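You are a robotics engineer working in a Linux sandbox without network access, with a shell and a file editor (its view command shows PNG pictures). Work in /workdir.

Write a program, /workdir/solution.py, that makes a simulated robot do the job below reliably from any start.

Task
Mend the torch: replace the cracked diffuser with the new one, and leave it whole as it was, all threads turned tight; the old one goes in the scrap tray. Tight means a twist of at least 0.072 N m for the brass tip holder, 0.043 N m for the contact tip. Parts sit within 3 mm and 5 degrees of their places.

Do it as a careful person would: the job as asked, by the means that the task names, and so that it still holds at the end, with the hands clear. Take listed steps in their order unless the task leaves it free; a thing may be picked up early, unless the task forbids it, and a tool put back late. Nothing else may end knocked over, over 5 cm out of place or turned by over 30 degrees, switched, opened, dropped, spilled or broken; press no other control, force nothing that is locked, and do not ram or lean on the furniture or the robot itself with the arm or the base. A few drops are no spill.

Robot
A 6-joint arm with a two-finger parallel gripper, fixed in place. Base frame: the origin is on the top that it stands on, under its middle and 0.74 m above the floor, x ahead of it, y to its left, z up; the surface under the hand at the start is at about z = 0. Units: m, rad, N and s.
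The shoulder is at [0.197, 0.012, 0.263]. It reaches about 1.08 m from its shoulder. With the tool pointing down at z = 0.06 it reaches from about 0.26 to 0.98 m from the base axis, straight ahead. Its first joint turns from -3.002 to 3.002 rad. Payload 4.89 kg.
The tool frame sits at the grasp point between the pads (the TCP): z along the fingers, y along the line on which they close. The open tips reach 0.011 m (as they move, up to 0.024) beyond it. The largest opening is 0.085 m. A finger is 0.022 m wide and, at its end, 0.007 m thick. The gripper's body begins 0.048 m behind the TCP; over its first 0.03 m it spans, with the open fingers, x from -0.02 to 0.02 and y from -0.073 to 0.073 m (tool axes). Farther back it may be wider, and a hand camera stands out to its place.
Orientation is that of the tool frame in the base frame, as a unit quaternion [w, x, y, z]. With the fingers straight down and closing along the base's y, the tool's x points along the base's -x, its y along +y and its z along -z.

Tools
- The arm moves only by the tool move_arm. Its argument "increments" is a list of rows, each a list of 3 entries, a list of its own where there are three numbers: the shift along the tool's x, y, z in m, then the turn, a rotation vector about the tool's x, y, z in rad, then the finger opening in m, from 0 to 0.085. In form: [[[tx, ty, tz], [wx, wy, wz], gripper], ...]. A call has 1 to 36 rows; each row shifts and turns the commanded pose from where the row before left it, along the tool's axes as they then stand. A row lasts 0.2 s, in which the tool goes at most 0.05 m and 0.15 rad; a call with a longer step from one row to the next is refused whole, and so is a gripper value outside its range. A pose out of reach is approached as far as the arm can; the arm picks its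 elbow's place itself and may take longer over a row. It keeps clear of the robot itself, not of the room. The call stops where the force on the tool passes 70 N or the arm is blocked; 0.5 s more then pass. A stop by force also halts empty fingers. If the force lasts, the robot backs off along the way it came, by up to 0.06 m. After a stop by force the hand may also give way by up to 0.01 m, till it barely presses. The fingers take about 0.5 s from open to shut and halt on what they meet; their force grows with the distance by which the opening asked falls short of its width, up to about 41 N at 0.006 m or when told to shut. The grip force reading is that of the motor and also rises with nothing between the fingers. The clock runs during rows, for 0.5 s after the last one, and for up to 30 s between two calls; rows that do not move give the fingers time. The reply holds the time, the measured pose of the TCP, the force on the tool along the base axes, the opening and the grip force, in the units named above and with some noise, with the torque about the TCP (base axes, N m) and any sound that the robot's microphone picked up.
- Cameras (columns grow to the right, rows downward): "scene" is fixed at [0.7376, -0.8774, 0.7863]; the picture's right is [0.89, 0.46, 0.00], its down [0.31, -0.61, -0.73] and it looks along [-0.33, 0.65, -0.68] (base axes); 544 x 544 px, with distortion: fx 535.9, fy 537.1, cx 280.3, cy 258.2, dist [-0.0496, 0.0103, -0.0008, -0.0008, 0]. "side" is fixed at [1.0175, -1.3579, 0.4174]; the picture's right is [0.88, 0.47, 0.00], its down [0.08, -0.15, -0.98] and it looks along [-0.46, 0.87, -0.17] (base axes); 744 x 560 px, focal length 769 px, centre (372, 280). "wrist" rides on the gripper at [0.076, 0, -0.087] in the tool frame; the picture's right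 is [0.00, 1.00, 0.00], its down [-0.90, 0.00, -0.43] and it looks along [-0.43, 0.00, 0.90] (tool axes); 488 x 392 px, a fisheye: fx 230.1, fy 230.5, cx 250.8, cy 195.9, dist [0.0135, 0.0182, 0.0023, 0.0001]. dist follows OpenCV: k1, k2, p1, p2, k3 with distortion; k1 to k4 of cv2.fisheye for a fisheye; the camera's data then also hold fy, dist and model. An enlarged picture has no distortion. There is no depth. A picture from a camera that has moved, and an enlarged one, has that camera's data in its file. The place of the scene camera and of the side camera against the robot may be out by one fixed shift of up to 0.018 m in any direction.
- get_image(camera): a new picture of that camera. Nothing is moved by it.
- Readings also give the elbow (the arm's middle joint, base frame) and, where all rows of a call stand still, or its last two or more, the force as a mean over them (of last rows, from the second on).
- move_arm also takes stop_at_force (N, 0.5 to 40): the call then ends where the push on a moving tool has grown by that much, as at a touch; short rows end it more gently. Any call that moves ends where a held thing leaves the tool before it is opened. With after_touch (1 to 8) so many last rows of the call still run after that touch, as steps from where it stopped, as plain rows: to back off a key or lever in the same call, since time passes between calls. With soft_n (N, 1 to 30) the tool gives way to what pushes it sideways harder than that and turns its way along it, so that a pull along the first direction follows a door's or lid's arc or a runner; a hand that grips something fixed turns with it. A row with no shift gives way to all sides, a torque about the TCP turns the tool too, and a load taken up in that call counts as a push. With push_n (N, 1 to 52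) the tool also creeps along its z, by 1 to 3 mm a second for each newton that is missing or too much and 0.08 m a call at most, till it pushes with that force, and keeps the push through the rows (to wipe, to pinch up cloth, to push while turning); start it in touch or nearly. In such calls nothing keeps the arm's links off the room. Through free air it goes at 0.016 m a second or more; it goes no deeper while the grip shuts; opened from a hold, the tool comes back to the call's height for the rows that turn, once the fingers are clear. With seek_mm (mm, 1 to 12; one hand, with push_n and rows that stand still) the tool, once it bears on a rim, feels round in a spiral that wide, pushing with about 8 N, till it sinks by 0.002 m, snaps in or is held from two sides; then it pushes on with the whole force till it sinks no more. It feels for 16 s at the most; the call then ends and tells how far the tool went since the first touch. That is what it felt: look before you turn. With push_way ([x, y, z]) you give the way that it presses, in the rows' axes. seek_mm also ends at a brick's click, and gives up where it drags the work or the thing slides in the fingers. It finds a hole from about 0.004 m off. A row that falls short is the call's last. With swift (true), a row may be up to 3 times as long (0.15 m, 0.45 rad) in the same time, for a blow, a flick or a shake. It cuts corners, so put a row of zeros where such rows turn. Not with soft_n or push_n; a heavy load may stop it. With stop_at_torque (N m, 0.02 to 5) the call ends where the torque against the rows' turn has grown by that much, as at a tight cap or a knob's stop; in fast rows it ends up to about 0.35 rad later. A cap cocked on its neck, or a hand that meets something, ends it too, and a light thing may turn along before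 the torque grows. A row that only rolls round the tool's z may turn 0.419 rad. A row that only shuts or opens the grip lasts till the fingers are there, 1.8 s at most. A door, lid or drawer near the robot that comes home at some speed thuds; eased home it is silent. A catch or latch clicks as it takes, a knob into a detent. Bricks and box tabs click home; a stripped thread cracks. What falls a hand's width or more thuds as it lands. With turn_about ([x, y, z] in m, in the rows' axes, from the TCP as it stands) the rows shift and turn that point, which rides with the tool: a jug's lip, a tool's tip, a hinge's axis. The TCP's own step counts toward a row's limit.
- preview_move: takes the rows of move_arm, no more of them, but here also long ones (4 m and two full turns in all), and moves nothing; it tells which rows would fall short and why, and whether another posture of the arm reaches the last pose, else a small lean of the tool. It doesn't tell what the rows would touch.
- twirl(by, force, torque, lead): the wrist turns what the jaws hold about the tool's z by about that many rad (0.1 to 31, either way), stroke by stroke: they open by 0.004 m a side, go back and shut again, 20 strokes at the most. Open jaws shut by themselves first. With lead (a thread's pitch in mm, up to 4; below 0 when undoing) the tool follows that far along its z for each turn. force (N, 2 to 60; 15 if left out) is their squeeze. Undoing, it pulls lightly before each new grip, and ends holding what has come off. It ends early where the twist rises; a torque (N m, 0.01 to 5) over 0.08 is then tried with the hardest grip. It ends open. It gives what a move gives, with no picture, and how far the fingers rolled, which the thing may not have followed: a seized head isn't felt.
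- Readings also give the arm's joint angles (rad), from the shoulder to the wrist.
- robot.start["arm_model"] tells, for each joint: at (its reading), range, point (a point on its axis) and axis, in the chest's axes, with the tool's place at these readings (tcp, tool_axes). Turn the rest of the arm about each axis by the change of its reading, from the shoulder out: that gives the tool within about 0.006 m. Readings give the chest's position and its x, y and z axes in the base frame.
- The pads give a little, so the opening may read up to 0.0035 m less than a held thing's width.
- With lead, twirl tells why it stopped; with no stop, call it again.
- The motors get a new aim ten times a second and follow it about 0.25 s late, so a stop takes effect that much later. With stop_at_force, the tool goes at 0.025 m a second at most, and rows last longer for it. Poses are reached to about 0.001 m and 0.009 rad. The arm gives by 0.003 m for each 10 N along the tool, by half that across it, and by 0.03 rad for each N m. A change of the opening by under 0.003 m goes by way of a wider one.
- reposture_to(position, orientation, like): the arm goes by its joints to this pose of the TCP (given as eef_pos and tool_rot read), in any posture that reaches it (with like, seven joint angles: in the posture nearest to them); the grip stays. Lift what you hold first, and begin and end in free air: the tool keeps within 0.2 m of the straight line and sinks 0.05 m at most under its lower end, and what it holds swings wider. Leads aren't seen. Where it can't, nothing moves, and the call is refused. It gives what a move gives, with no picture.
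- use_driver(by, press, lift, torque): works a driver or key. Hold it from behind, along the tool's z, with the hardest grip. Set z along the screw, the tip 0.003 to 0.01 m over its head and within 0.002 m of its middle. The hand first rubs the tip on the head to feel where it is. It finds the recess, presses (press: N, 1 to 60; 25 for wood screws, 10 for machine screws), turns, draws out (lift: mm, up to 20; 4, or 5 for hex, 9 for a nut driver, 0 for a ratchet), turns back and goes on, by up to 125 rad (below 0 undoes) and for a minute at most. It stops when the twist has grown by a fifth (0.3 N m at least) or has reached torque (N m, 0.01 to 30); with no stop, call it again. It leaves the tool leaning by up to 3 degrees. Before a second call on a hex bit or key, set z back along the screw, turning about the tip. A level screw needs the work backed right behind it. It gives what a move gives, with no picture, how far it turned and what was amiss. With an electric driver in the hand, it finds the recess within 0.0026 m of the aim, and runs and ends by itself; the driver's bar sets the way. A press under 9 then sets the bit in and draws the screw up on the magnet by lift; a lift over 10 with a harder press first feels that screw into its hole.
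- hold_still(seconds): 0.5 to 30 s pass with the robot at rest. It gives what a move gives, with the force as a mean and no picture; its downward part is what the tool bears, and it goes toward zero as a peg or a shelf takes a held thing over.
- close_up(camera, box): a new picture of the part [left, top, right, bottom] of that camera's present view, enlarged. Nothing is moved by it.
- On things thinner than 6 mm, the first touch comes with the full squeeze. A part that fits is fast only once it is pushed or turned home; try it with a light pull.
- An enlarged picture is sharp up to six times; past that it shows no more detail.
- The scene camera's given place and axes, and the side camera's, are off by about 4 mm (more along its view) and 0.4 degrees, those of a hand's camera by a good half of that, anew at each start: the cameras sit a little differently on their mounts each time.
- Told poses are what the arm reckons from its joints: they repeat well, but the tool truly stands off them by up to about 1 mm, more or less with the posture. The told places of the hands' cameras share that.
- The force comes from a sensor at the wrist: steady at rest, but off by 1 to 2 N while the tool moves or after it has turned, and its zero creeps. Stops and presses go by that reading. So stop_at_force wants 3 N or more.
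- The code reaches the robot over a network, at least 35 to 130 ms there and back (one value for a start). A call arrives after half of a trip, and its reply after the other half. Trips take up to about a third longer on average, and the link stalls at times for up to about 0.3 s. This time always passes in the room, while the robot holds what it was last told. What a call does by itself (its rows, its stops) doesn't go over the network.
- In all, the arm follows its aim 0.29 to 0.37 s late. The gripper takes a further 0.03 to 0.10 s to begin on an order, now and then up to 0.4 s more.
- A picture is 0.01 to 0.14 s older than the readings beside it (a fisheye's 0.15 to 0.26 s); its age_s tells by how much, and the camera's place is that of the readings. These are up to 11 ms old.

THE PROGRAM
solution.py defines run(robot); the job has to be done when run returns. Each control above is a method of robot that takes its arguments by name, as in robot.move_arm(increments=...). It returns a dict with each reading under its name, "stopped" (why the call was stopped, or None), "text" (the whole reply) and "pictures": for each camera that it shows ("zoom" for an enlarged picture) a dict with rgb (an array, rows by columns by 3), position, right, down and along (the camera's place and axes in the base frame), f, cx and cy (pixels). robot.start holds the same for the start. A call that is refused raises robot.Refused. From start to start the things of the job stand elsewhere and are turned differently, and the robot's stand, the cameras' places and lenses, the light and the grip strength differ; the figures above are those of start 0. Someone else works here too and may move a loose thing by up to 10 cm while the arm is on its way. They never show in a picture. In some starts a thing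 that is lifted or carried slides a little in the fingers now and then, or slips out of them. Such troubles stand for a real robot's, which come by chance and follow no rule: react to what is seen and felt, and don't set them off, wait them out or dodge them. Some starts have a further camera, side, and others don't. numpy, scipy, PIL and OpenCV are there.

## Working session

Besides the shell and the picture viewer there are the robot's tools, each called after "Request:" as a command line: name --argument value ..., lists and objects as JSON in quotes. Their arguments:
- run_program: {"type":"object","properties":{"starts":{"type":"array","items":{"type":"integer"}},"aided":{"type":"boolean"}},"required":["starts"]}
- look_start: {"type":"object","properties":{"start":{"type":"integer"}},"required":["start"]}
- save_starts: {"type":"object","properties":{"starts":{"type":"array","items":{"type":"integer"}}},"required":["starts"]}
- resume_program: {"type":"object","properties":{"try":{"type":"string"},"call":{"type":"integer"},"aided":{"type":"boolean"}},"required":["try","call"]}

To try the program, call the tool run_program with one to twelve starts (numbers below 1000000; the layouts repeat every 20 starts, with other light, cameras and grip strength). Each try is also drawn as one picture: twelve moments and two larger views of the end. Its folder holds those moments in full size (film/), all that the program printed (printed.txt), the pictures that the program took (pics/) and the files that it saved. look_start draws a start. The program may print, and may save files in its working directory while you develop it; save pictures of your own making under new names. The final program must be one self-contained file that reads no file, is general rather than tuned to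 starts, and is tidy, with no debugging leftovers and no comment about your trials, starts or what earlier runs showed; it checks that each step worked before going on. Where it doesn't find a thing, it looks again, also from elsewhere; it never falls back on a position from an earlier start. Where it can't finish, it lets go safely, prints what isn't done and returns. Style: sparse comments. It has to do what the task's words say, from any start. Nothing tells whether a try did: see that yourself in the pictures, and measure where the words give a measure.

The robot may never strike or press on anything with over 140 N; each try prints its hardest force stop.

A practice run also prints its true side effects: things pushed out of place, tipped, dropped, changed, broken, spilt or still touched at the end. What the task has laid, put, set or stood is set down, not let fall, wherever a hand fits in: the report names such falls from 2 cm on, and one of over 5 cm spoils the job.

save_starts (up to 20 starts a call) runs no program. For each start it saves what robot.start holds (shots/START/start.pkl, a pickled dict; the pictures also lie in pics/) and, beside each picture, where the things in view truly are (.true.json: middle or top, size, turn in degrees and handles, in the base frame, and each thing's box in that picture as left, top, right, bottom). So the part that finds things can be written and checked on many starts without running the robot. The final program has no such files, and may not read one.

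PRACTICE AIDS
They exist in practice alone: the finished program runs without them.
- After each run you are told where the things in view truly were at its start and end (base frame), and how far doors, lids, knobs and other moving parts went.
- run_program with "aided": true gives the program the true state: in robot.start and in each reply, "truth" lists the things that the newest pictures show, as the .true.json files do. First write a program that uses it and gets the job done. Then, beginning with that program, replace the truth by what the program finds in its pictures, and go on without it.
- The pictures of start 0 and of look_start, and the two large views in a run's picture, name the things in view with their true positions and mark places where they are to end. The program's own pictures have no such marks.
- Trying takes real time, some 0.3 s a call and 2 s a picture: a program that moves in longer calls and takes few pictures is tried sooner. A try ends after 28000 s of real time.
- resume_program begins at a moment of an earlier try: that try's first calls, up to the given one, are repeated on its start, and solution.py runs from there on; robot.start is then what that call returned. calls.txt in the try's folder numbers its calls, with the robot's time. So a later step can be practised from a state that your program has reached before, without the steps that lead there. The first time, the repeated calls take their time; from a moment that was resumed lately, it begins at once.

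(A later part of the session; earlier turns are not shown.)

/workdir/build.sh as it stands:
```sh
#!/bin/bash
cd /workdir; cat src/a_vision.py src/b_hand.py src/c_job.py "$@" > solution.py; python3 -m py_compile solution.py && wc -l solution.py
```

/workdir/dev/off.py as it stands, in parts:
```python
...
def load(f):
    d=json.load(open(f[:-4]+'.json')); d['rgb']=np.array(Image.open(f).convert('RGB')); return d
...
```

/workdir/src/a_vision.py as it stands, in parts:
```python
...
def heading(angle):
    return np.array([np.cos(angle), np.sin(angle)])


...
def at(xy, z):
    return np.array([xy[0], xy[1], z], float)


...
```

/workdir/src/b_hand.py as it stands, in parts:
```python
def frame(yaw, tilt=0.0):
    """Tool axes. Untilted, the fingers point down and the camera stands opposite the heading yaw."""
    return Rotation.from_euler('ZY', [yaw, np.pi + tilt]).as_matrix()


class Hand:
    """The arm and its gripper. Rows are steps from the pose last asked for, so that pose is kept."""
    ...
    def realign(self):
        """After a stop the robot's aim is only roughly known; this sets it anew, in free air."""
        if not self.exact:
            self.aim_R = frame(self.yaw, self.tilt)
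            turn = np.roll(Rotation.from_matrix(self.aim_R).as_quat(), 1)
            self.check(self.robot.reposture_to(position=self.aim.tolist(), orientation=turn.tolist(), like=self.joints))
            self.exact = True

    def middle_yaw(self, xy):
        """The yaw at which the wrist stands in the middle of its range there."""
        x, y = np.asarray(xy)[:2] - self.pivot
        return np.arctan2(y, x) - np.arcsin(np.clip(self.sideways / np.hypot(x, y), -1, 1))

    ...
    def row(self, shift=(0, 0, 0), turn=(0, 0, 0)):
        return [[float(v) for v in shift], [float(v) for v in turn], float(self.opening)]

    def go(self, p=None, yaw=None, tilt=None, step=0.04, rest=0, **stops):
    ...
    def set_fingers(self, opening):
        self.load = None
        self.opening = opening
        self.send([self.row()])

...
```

View /workdir/runs/025_start8/film.png

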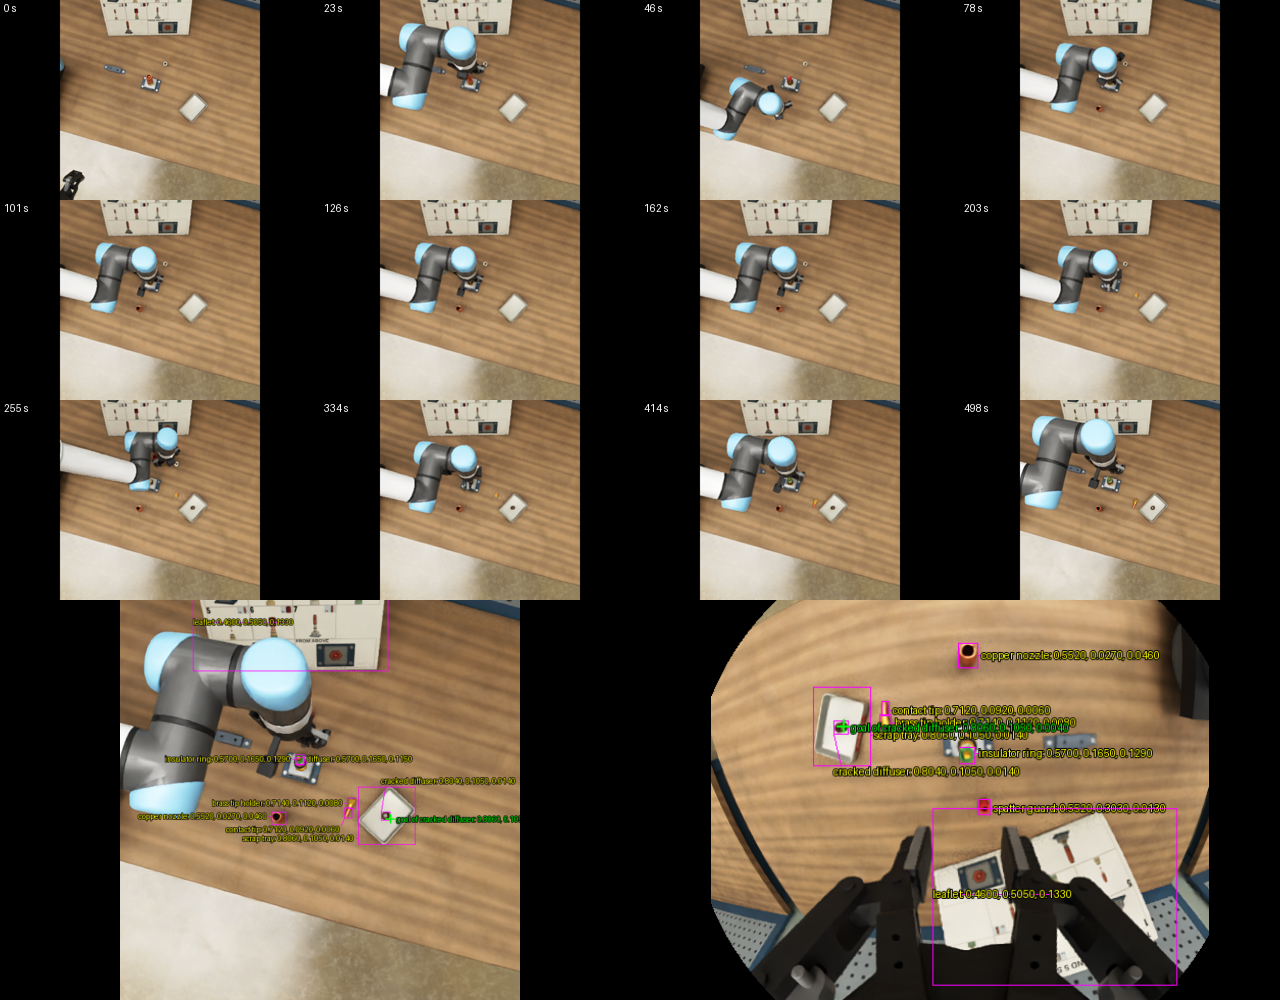

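```bash
cd /workdir && for s in 8 12 3; do echo == $s; grep -n -m1 -B9 -A22 'slipped' runs/025_start$s/dbg.txt | cut -c1-200; done
```

```text
== 8
390-  > centre(tip holder)
391-   . #247 t359 set_fingers/centre p[0.7108, 0.1454, 0.0259] q6 0.65 w0.0312 F[-0.1, -0.4, 0.2] Tz0.010 
392-   . #248 t361 spin/centre p[0.7108, 0.1452, 0.0258] q6 -0.92 w0.0312 F[-1.7, 2.4, -1.9] Tz-0.010 
393-   . #249 t362 set_fingers/grasp p[0.7108, 0.1452, 0.0257] q6 -0.92 w0.0184 F[-1.6, 2.4, -2.2] Tz-0.010 
394-   . #250 t363 set_fingers/centre p[0.7108, 0.1452, 0.0256] q6 -0.92 w0.0312 F[-1.1, 1.8, -2.3] Tz-0.010 
395-   . #251 t365 spin/centre p[0.7108, 0.1453, 0.0255] q6 0.65 w0.0312 F[0.6, -0.3, 0.2] Tz-0.010 
396-   . #252 t366 set_fingers/grasp p[0.7108, 0.1455, 0.0255] q6 0.65 w0.0160 F[0.2, -0.7, 0.4] Tz-0.010 
397-  < centre(tip holder) = True
398- . #253 t368 travel/over_torch p[0.7111, 0.1457, 0.2249] q6 0.65 w0.0000 F[0.0, -0.5, -0.1] Tz-0.030 ['stopped in row 5: the held thing left the tool; the commande']
399: > recover(tip holder the tip holder slipped out)
400-  > let_go()
401-   . #254 t369 set_fingers/let_go p[0.7111, 0.1457, 0.2248] q6 0.65 w0.0400 F[0.2, -0.3, -0.1] Tz-0.030 
402-   . #255 t370 let_go/recover p[0.711, 0.1456, 0.2398] q6 0.65 w0.0400 F[0.1, -0.4, -0.4] Tz-0.030 
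403-  > probe(tip holder)
404-   . #256 t372 travel/over_torch p[0.5701, 0.1652, 0.2396] q6 0.69 w0.0400 F[0.3, -0.3, 0.1] Tz-0.010 
405-   . #257 t372 realign/travel p[0.5709, 0.1654, 0.2401] q6 0.69 w0.0400 F[0.2, 0.0, -0.1] Tz-0.010 
406-   . #258 t374 travel/over_torch p[0.571, 0.1653, 0.2191] q6 0.69 w0.0400 F[0.4, 0.0, 0.5] Tz0.000 
407-   . #259 t375 set_fingers/probe p[0.571, 0.1653, 0.2191] q6 0.69 w0.0000 F[0.3, -0.1, 0.5] Tz-0.010 
408-   . #260 t376 touch/probe p[0.5712, 0.1656, 0.1997] q6 0.69 w0.0000 F[-0.1, 0.1, 0.0] Tz0.010 
409-   . #261 t377 probe/recover p[0.5713, 0.1655, 0.2059] q6 0.69 w0.0000 F[-0.1, -0.4, -0.1] Tz-0.010 
410-  < probe(tip holder) = None
411- > fetch(tip holder)
412-  > locate(tip holder)
413-   . #262 t379 set_fingers/locate p[0.5712, 0.1655, 0.2058] q6 0.70 w0.0504 F[-0.1, -0.3, 0.0] Tz-0.010 
414-   . #263 t380 travel/overview p[0.5705, 0.1656, 0.3797] q6 0.70 w0.0504 F[0.0, -0.5, -1.0] Tz-0.010 
415-   . #264 t383 travel/overview p[0.5707, 0.1648, 0.3803] q6 1.57 w0.0504 F[0.5, -1.7, -0.4] Tz-0.010 
416-   . #265 picture
417-   . #266 t386 spin/travel p[0.5706, 0.1649, 0.3801] q6 -1.57 w0.0504 F[-2.3, 3.0, -4.0] Tz0.000 
418-   . #267 t387 travel/overview p[0.5706, 0.1648, 0.3801] q6 -1.56 w0.0504 F[-2.5, 3.2, -3.6] Tz0.000 
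419-   . #268 picture
420-   > take_stock([,])
421-    < find_tray([,]) = [[0.812, 0.1061],1.0472,1.8783]
== 12
323-  > centre(tip holder)
324-   . #219 t306 set_fingers/centre p[0.5165, -0.4461, 0.0258] q6 -0.13 w0.0313 F[-0.1, 0.0, -0.3] Tz-0.010 
325-   . #220 t308 spin/centre p[0.5164, -0.4461, 0.0257] q6 1.45 w0.0313 F[2.4, -0.2, 1.2] Tz0.000 
326-   . #221 t309 set_fingers/grasp p[0.5164, -0.4461, 0.0257] q6 1.45 w0.0184 F[2.2, 0.5, 1.7] Tz0.000 
327-   . #222 t310 set_fingers/centre p[0.5164, -0.4461, 0.0257] q6 1.45 w0.0313 F[2.7, 0.2, 1.0] Tz-0.010 
328-   . #223 t311 spin/centre p[0.5164, -0.4462, 0.0257] q6 -0.13 w0.0313 F[-0.3, 0.0, -0.1] Tz-0.020 
329-   . #224 t312 set_fingers/grasp p[0.5164, -0.4462, 0.0256] q6 -0.13 w0.0158 F[-0.3, 0.0, 0.2] Tz0.000 
330-  < centre(tip holder) = True
331- . #225 t315 travel/over_torch p[0.5163, -0.4459, 0.2248] q6 -0.13 w0.0000 F[0.0, -0.1, -0.9] Tz-0.040 ['stopped in row 5: the held thing left the tool; the commande']
332: > recover(tip holder the tip holder slipped out)
333-  > let_go()
334-   . #226 t316 set_fingers/let_go p[0.5163, -0.446, 0.2248] q6 -0.13 w0.0400 F[0.0, -0.1, -0.9] Tz-0.040 
335-   . #227 t317 let_go/recover p[0.5161, -0.446, 0.2397] q6 -0.13 w0.0400 F[-0.1, 0.2, -1.1] Tz-0.040 
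336-  > probe(tip holder)
337-   . #228 t318 travel/over_torch p[0.3784, -0.4284, 0.2396] q6 -0.33 w0.0400 F[-0.3, 0.4, -0.8] Tz0.000 
338-   . #229 t319 realign/travel p[0.3787, -0.4284, 0.2395] q6 -0.33 w0.0400 F[0.1, 0.1, -0.8] Tz-0.010 
339-   . #230 t320 travel/over_torch p[0.3786, -0.428, 0.2194] q6 -0.33 w0.0400 F[-0.5, 0.3, -0.5] Tz-0.030 
340-   . #231 t321 set_fingers/probe p[0.3786, -0.4279, 0.2194] q6 -0.33 w0.0000 F[-0.4, 0.2, -0.7] Tz-0.040 
341-   . #232 t323 touch/probe p[0.3785, -0.428, 0.1998] q6 -0.33 w0.0000 F[0.0, 0.4, -0.1] Tz0.030 
342-   . #233 t324 probe/recover p[0.3786, -0.4279, 0.206] q6 -0.33 w0.0000 F[0.5, 0.0, -0.2] Tz0.010 
343-  < probe(tip holder) = None
344- > fetch(tip holder)
345-  > locate(tip holder)
346-   . #234 t325 set_fingers/locate p[0.3787, -0.4279, 0.206] q6 -0.33 w0.0504 F[0.4, -0.3, -0.3] Tz0.010 
347-   . #235 t326 travel/overview p[0.3785, -0.428, 0.3806] q6 -0.33 w0.0504 F[0.0, 0.5, -0.8] Tz-0.010 
348-   . #236 t328 spin/travel p[0.3786, -0.428, 0.3797] q6 -1.57 w0.0504 F[-2.9, -0.7, -1.7] Tz0.020 
349-   . #237 t329 travel/overview p[0.3787, -0.4279, 0.3797] q6 -1.57 w0.0504 F[-3.1, -0.6, -1.9] Tz0.040 
350-   . #238 picture
351-   . #239 t331 spin/travel p[0.3786, -0.4278, 0.3795] q6 1.57 w0.0504 F[3.4, 0.8, 1.5] Tz0.000 
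352-   . #240 t333 travel/overview p[0.3786, -0.4278, 0.3796] q6 1.57 w0.0504 F[3.3, 0.7, 1.2] Tz0.010 
353-   . #241 picture
354-   > take_stock([,])
== 3
38-== step 2 after call 19
39-> take_off(nozzle)
40- > take_hold(nozzle 0.0000 None)
41-  . #20 t27 set_fingers/take_hold p[0.343, -0.3919, 0.2117] q6 -1.57 w0.0505 F[-0.1, 0.1, -0.3] Tz-0.010 
42-  . #21 t28 travel/over_torch p[0.343, -0.3919, 0.2117] q6 -1.57 w0.0505 F[0.1, 0.1, -0.3] Tz0.000 
43-  . #22 t29 realign/travel p[0.3432, -0.3919, 0.2107] q6 -1.57 w0.0505 F[0.1, 0.0, 0.2] Tz0.000 
44-  . #23 t30 travel/over_torch p[0.3431, -0.3921, 0.1602] q6 -1.57 w0.0505 F[0.1, 0.1, 0.7] Tz0.030 
45-  . #24 t31 set_fingers/grasp p[0.3434, -0.3923, 0.1609] q6 -1.57 w0.0275 F[1.1, -2.1, 1.8] Tz0.010 
46- . #25 t35 take_off/run p[0.3433, -0.3919, 0.2632] q6 -1.57 w0.0232 F[-0.3, 0.1, -1.2] Tz-0.010 ['heard: pop']
47: > recover(nozzle the nozzle slipped out)
48-  > let_go()
49-   . #26 t36 set_fingers/let_go p[0.3433, -0.3919, 0.2632] q6 -1.57 w0.0405 F[0.2, 0.2, -0.2] Tz0.010 
50-   . #27 t37 let_go/recover p[0.3433, -0.3919, 0.2631] q6 -1.57 w0.0405 F[0.1, 0.2, -0.2] Tz0.000 
51-  > probe(nozzle)
52-   . #28 t38 travel/over_torch p[0.3433, -0.3915, 0.3008] q6 -1.57 w0.0405 F[0.4, 0.1, -0.3] Tz-0.010 
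53-   . #29 t39 travel/over_torch p[0.3434, -0.3918, 0.3009] q6 -1.57 w0.0405 F[0.4, 0.0, -0.2] Tz-0.010 
54-   . #30 t39 realign/travel p[0.3434, -0.3917, 0.3009] q6 -1.57 w0.0405 F[0.3, 0.1, -0.2] Tz-0.020 
55-   . #31 t40 set_fingers/probe p[0.3434, -0.3918, 0.3009] q6 -1.57 w0.0143 F[0.2, 0.2, 0.1] Tz0.000 
56-   . #32 t45 touch/probe p[0.343, -0.3921, 0.2119] q6 -1.57 w0.0143 F[-0.1, 0.1, 0.2] Tz0.030 ['stopped in row 3: the force on the tool changed by as much a']
57-   . #33 t46 probe/recover p[0.3429, -0.3922, 0.2177] q6 -1.57 w0.0143 F[0.1, 0.5, -0.3] Tz0.010 
58-  < probe(nozzle) = 0.0066
59- < recover(nozzle the nozzle slipped out) = 0.0066
60- > take_hold(nozzle 0.0066 None)
61-  . #34 t47 set_fingers/take_hold p[0.3429, -0.3922, 0.2176] q6 -1.57 w0.0505 F[0.1, 0.2, -0.1] Tz0.000 
62-  . #35 t48 travel/over_torch p[0.3429, -0.3922, 0.2177] q6 -1.57 w0.0505 F[0.2, 0.3, -0.3] Tz0.010 
63-  . #36 t49 realign/travel p[0.3429, -0.3922, 0.2177] q6 -1.57 w0.0505 F[-0.1, 0.2, -0.1] Tz-0.010 
64-  . #37 t50 travel/over_torch p[0.3428, -0.3918, 0.167] q6 -1.57 w0.0505 F[-0.1, -0.1, 0.4] Tz0.020 
65-  . #38 t51 set_fingers/grasp p[0.3428, -0.392, 0.1674] q6 -1.57 w0.0275 F[0.3, -1.4, 1.6] Tz0.030 
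66- . #39 t54 take_off/run p[0.343, -0.3923, 0.2633] q6 -1.57 w0.0275 F[0.0, 0.2, -1.1] Tz0.020 
67- > park(nozzle)
68-  > set_down(nozzle [0.205, -0.4098])
69-   . #40 t55 travel/set_down p[0.3428, -0.392, 0.27] q6 -1.57 w0.0275 F[0.0, 0.1, -1.5] Tz0.010 
```

```bash
cd /workdir && sed -n 420,445p runs/025_start8/dbg.txt | cut -c1-200; ls runs/025_start8/pics | tail -30 | tr '\n' ' '; ls runs/025_start8/state* runs/025_start12/state* | tr '\n' ' '; cat dev/tile.py
```

```text
   > take_stock([,])
    < find_tray([,]) = [[0.812, 0.1061],1.0472,1.8783]
    > candidates(nozzle [,] [0.571, 0.1651])
     < find_part(nozzle  arr) = [S(0.5524 0.0305 way=None mis=1.61),S(0.6933 0.1068 way=None mis=16.72)]
     < find_part(nozzle  arr) = [S(0.5556 0.0286 way=None mis=2.67),S(0.6962 0.0865 way=None mis=13.32)]
    < candidates(nozzle [,] [0.571, 0.1651]) = [S(0.5524 0.0305 way=None mis=1.61),S(0.5556 0.0286 way=None mis=2.67)]
    > candidates(spatter guard [,] [0.571, 0.1651])
     < find_part(spatter guard  arr) = [S(0.5519 0.3044 way=None mis=1.03)]
     < find_part(spatter guard  arr) = [S(0.5560 0.3014 way=None mis=1.54)]
    < candidates(spatter guard [,] [0.571, 0.1651]) = [S(0.5519 0.3044 way=None mis=1.03),S(0.5560 0.3014 way=None mis=1.54)]
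    > candidates(cracked diffuser [,] [0.571, 0.1651])
     < find_part(cracked diffuser  arr) = [S(0.8050 0.1063 way=None mis=2.95),S(0.9985 0.5338 way=2.75 mis=6.81)]
     < find_part(cracked diffuser  arr) = [S(0.8143 0.1049 way=-1.59 mis=5.39)]
    < candidates(cracked diffuser [,] [0.571, 0.1651]) = [S(0.8050 0.1063 way=None mis=2.95)]
   > candidates(tip holder [,] [0.571, 0.1651])
    < find_part(tip holder  arr) = [S(0.7112 0.1037 way=4.55 mis=1.89),S(0.5508 0.0073 way=4.66 mis=6.38)]
    < find_part(tip holder  arr) = [S(0.7132 0.1125 way=None mis=2.16),S(0.7088 0.0858 way=None mis=4.66),S(0.5535 0.0221 way=None mis=5.11)]
   < candidates(tip holder [,] [0.571, 0.1651]) = [S(0.7112 0.1037 way=4.55 mis=1.89),S(0.7132 0.1125 way=None mis=2.16),S(0.7088 0.0858 way=None mis=4.66),S(0.5535 0.0221 way=None mis=5.11),S(0.5508 
   > inspect(tip holder S(0.7112 0.1037 way=4.55 mis=1.89))
    . #269 t391 set_fingers/inspect p[0.5706, 0.1648, 0.38] q6 -1.57 w0.0584 F[-2.6, 2.8, -3.6] Tz0.000 
    . #270 t392 travel/inspect p[0.7116, 0.1032, 0.3799] q6 -1.45 w0.0584 F[-2.1, 3.4, -3.3] Tz-0.010 
    . #271 t395 travel/inspect p[0.711, 0.1034, 0.0922] q6 -1.45 w0.0584 F[-2.2, 3.1, -2.9] Tz0.000 
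    . #272 picture
    < find_part(tip holder  arr) = [S(0.7138 0.0991 way=4.59 mis=0.29)]
   < inspect(tip holder S(0.7112 0.1037 way=4.55 mis=1.89)) = S(0.7138 0.0991 way=4.59 mis=0.29)
  < locate(tip holder) = S(0.7138 0.0991 way=4.59 mis=0.29)
204_zoom.json 204_zoom.png 207_wrist.json 207_wrist.png 210_wrist.json 210_wrist.png 216_zoom.json 216_zoom.png 252_zoom.json 252_zoom.png 282_zoom.json 282_zoom.png 305_wrist.json 305_wrist.png 308_wrist.json 308_wrist.png 313_zoom.json 313_zoom.png 325_zoom.json 325_zoom.png 338_zoom.json 338_zoom.png 351_zoom.json 351_zoom.png 363_zoom.json 363_zoom.png 376_zoom.json 376_zoom.png 388_zoom.json 388_zoom.png runs/025_start12/state_120.txt runs/025_start12/state_13.txt runs/025_start12/state_133.txt runs/025_start12/state_148.txt runs/025_start12/state_18.txt runs/025_start12/state_181.txt runs/025_start12/state_209.txt runs/025_start12/state_31.txt runs/025_start12/state_44.txt runs/025_start8/state_119.txt runs/025_start8/state_132.txt runs/025_start8/state_147.txt runs/025_start8/state_15.txt runs/025_start8/state_20.txt runs/025_start8/state_209.txt runs/025_start8/state_237.txt runs/025_start8/state_32.txt runs/025_start8/state_45.txt import sys
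from PIL import Image
out, cols, *fs = sys.argv[1:]
cols=int(cols)
ims=[Image.open(f).convert('RGB') for f in fs]
w=max(i.width for i in ims); h=max(i.height for i in ims)
rows=(len(ims)+cols-1)//cols
o=Image.new('RGB',(w*cols,h*rows))
for k,i in enumerate(ims): o.paste(i,((k%cols)*w,(k//cols)*h))
if o.width>1700: o=o.resize((1700,int(o.height*1700/o.width)),Image.LANCZOS)
o.save(out)
```

```bash
cd /workdir && ls runs/025_start12/pics | grep zoom.png | tr '\n' ' '; python3 dev/tile.py /tmp/t.png 3 runs/025_start8/pics/313_zoom.png runs/025_start8/pics/305_wrist.png $(ls runs/025_start12/pics/*zoom.png | tail -1)
```

```text
011_zoom.png 015_zoom.png 184_zoom.png 221_zoom.png 251_zoom.png 283_zoom.png 296_zoom.png 309_zoom.png 322_zoom.png 334_zoom.png 347_zoom.png 360_zoom.png 
```

View /tmp/t.png

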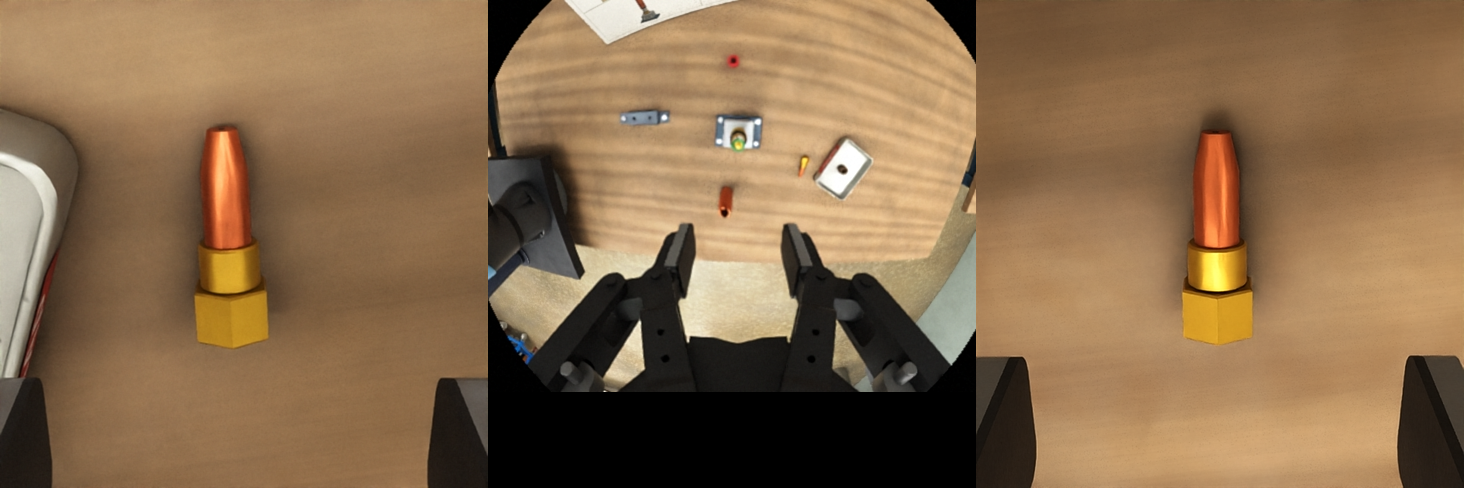

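```bash
cd /workdir && python3 - <<'E'
import pickle,numpy as np,json,glob
np.set_printoptions(precision=4,suppress=True,linewidth=200)
for s in (0,8):
    d=pickle.load(open(f'shots/{s}/start.pkl','rb'))
    m=d['arm_model']
    for k,v in m.items(): print(k,np.array(v).tolist() if not isinstance(v,str) else v)
    print(d['chest position'],d['joint angles'],d['eef_pos'],d['elbow'])
for s in range(20):
    for f in glob.glob(f'shots/{s}/**/*.true.json',recursive=True):
        t=json.load(open(f))
        t=t if isinstance(t,list) else t.get('things',t)
        L=[x for x in t if x['name']=='leaflet']; N=[x for x in t if 'nozzle' in x['name']]
        if L and N:
            print(s,N[0]['middle'],{k:v for k,v in L[0].items() if k!='box'}); break
E
```

```text
at [-1.4844, 0.08587, 0.0, 1.64462, 1.73032, 1.57027, -1.48405]
range [[-2.96706, 2.96706], [-1.65806, 1.95477], [0.0, 0.0], [0.03491, 2.86234], [-1.15192, 4.76475], [-2.96706, 2.96706], [-3.05433, 3.05433]]
point [[0.06, 0.0, 0.0], [0.1975, 0.0119, 0.0], [0.1975, 0.0119, 0.0], [0.0701, -0.0357, 0.4235], [0.1035, -0.4213, 0.3612], [0.23, -0.4103, 0.3612], [0.2387, -0.5099, 0.2611]]
axis [[0.0, 0.0, 1.0], [0.9963, 0.0863, 0.0], [0.0, 0.0, 0.0], [0.9963, 0.0863, 0.0], [-0.9963, -0.0863, 0.0], [-0.0863, 0.9963, 0.0002], [0.0006, 0.0003, -1.0]]
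slides [False, False, False, False, False, False, False]
tcp [0.2388, -0.5099, 0.1191]
tool_axes [[-1.0, 0.0004, -0.0006], [0.0004, 1.0, 0.0003], [0.0006, 0.0003, -1.0]]
[0.0001, 0.0, 0.263] [-1.485, 0.086, 0.0, 1.644, 1.73, 1.571, -1.484] [0.2389, -0.5099, 0.3821] [0.0701, -0.0362, 0.6861]
at [-0.81664, -0.0075, 0.0, 1.54566, 1.53833, 1.57045, -0.81716]
range [[-2.96706, 2.96706], [-1.65806, 1.95477], [0.0, 0.0], [0.03491, 2.86234], [-1.15192, 4.76475], [-2.96706, 2.96706], [-3.05433, 3.05433]]
point [[0.06, 0.0, 0.0], [0.1606, 0.0945, 0.0], [0.1606, 0.0945, 0.0], [0.0629, 0.0071, 0.425], [0.3311, -0.2784, 0.4378], [0.4237, -0.1915, 0.4378], [0.4922, -0.2644, 0.3379]]
axis [[0.0, 0.0, 1.0], [0.7289, 0.6846, 0.0], [0.0, 0.0, 0.0], [0.7289, 0.6846, 0.0], [-0.7289, -0.6846, 0.0], [-0.6846, 0.7289, -0.0003], [0.0004, 0.0001, -1.0]]
slides [False, False, False, False, False, False, False]
tcp [0.4923, -0.2644, 0.1958]
tool_axes [[-1.0, -0.0005, -0.0004], [-0.0005, 1.0, 0.0001], [0.0004, 0.0001, -1.0]]
[0.0, -0.0001, 0.2631] [-0.817, -0.007, 0.0, 1.546, 1.538, 1.571, -0.817] [0.4924, -0.2642, 0.4588] [0.0632, 0.0069, 0.6879]Traceback (most recent call last):
  File "<stdin>", line 14, in <module>
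KeyError: 'middle'
```

View /workdir/start0/pics/000_side.png

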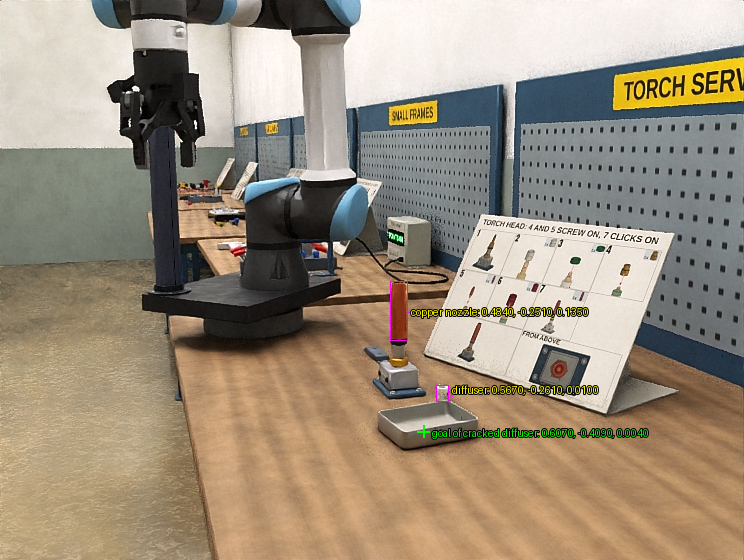

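```bash
cd /workdir && cat > dev/prev.py <<'E'

def run(robot):
    hand = Hand(robot)
    hand.set_fingers(0.03)
    for r in (0.38, 0.48, 0.6, 0.72):
        xy = hand.pivot + r * heading(-1.2)
        out = []
        for turn in (-2.0, -1.6, -1.2, -0.8, -0.4, 0, 0.4, 0.8, 1.2, 1.6, 2.0):
            yaw = hand.middle_yaw(xy) + turn
            hand.go(at(xy, 0.3), yaw); hand.realign()
            R0, R1 = hand.aim_R, frame(yaw, np.pi / 3)
            rows = [hand.row(R0.T @ (0, 0, -0.08)), hand.row(turn=(0, np.pi / 3, 0)), hand.row(R1.T @ (0, 0, -0.197))]
            t = robot.preview_move(increments=rows)
            txt = t['text'] if isinstance(t, dict) else str(t)
            print(r, turn, txt[:170].replace('\n', ' | '))
E
./build.sh dev/prev.py
```

```text
1116 solution.py
```

Request:
run_program --starts '[1]'

```text
start 1: the program ran to its end; ended at 102 s after 90 calls; force stops 0; side effects: none; picture: runs/026_start1/film.png
truly, at the start (base frame, m): diffuser middle [0.487, -0.438, 0.01], turned 94.0 degrees; contact tip middle [0.378, -0.428, 0.164], turned -45.0 degrees; copper nozzle middle [0.378, -0.428, 0.135], turned -45.0 degrees; scrap top [0.547, -0.58, 0.004], turned 136.0 degrees
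truly, at the end (base frame, m): diffuser middle [0.487, -0.438, 0.01], turned 94.0 degrees; contact tip middle [0.378, -0.428, 0.164], turned -45.0 degrees; copper nozzle middle [0.378, -0.428, 0.135], turned -45.0 degrees; scrap top [0.547, -0.58, 0.004], turned 136.0 degrees; scrap tray middle [0.547, -0.58, 0.014], turned 136.0 degrees
8 -1.6 would fall short: row 2, 3 (row 2: the arm would meet the robot's body; short by 0.0 m and 0.611 rad; no clear posture reaches the last pose from here; it does with the t
0.38 -1.2 would fall short: row 2, 3 (row 2: the arm would meet the robot's body; short by 0.0 m and 0.471 rad; no clear posture reaches the last pose from here; it does with the t
0.38 -0.8 every row is in reach
0.38 -0.4 every row is in reach
0.38 0 every row is in reach
0.38 0.4 every row is in reach
0.38 0.8 every row is in reach
0.38 1.2 every row is in reach
0.38 1.6 every row is in reach
0.38 2.0 every row is in reach
0.48 -2.0 would fall short: row 2, 3 (row 2: the arm would meet the robot's body; short by 0.0 m and 0.332 rad; no clear posture reaches the last pose from here; it does with the t
0.48 -1.6 would fall short: row 3 (row 3: the arm would meet the robot's body; short by 0.149 m and 0.0 rad; another posture of the arm reaches the last pose)
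0.48 -1.2 every row is in reach
0.48 -0.8 every row is in reach
0.48 -0.4 every row is in reach
0.48 0 every row is in reach
0.48 0.4 every row is in reach
0.48 0.8 every row is in reach
0.48 1.2 every row is in reach
0.48 1.6 every row is in reach
0.48 2.0 every row is in reach
0.6 -2.0 every row is in reach
0.6 -1.6 every row is in reach
0.6 -1.2 every row is in reach
0.6 -0.8 every row is in reach
0.6 -0.4 every row is in reach
0.6 0 every row is in reach
0.6 0.4 every row is in reach
0.6 0.8 every row is in reach
0.6 1.2 every row is in reach
0.6 1.6 every row is in reach
0.6 2.0 every row is in reach
0.72 -2.0 every row is in reach
0.72 -1.6 every row is in reach
0.72 -1.2 every row is in reach
0.72 -0.8 every row is in reach
0.72 -0.4 would fall short: row 2, 3 (row 2: joint 3 at its end (1 is at the shoulder); short by 0.002 m and 0.209 rad; no clear posture reaches the last pose from here; it does wi
0.72 0 would fall short: row 2, 3 (row 2: joint 3 at its end (1 is at the shoulder); short by 0.002 m and 0.332 rad; no clear posture reaches the last pose from here; it does wi
0.72 0.4 would fall short: row 2, 3 (row 2: joint 3 at its end (1 is at the shoulder); short by 0.002 m and 0.314 rad; no clear posture reaches the last pose from here; it does wi
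0.72 0.8 would fall short: row 2, 3 (row 2: joint 3 at its end (1 is at the shoulder); short by 0.002 m and 0.157 rad; no clear posture reaches the last pose from here; it does wi
0.72 1.2 every row is in reach
0.72 1.6 every row is in reach
0.72 2.0 every row is in reach
```

```bash
cd /workdir && git init -q 2>/dev/null; git add src dev build.sh >/dev/null 2>&1; git -c user.name=x -c user.email=x@x commit -qm "before stand-up" ; grep -n "room(" src/*.py | cut -c1-170; head -c 600 runs/026_start1/printed.txt
```

```text
src/c_job.py:52:    def room(self, p, yaw, tilt=0.0, but=None, low=True):
src/c_job.py:123:                   key=lambda yaw: min(self.table.room(p, yaw, but=but, low=low), 0.03)
src/c_job.py:206:            while z < 0.22 and table.room(at(seen.xy, z), yaw, but=part) < 0.012:
src/c_job.py:330:            self.table.room(hand.aim, hand.yaw + turn * f, but=part) > 0.004 for f in (0.25, 0.5, 0.75, 1))]
0.38 -2.0 would fall short: row 2, 3 (row 2: the arm would meet the robot's body; short by 0.0 m and 0.541 rad; no clear posture reaches the last pose from here)
0.38 -1.6 would fall short: row 2, 3 (row 2: the arm would meet the robot's body; short by 0.0 m and 0.611 rad; no clear posture reaches the last pose from here; it does with the t
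0.38 -1.2 would fall short: row 2, 3 (row 2: the arm would meet the robot's body; short by 0.0 m and 0.471 rad; no clear posture reaches the last pose from here; it does with the t
0.38 -0.8 every row is in reach
0.38 -0.4 every row is in reach
0.38 0 everybash: git: command not found
```

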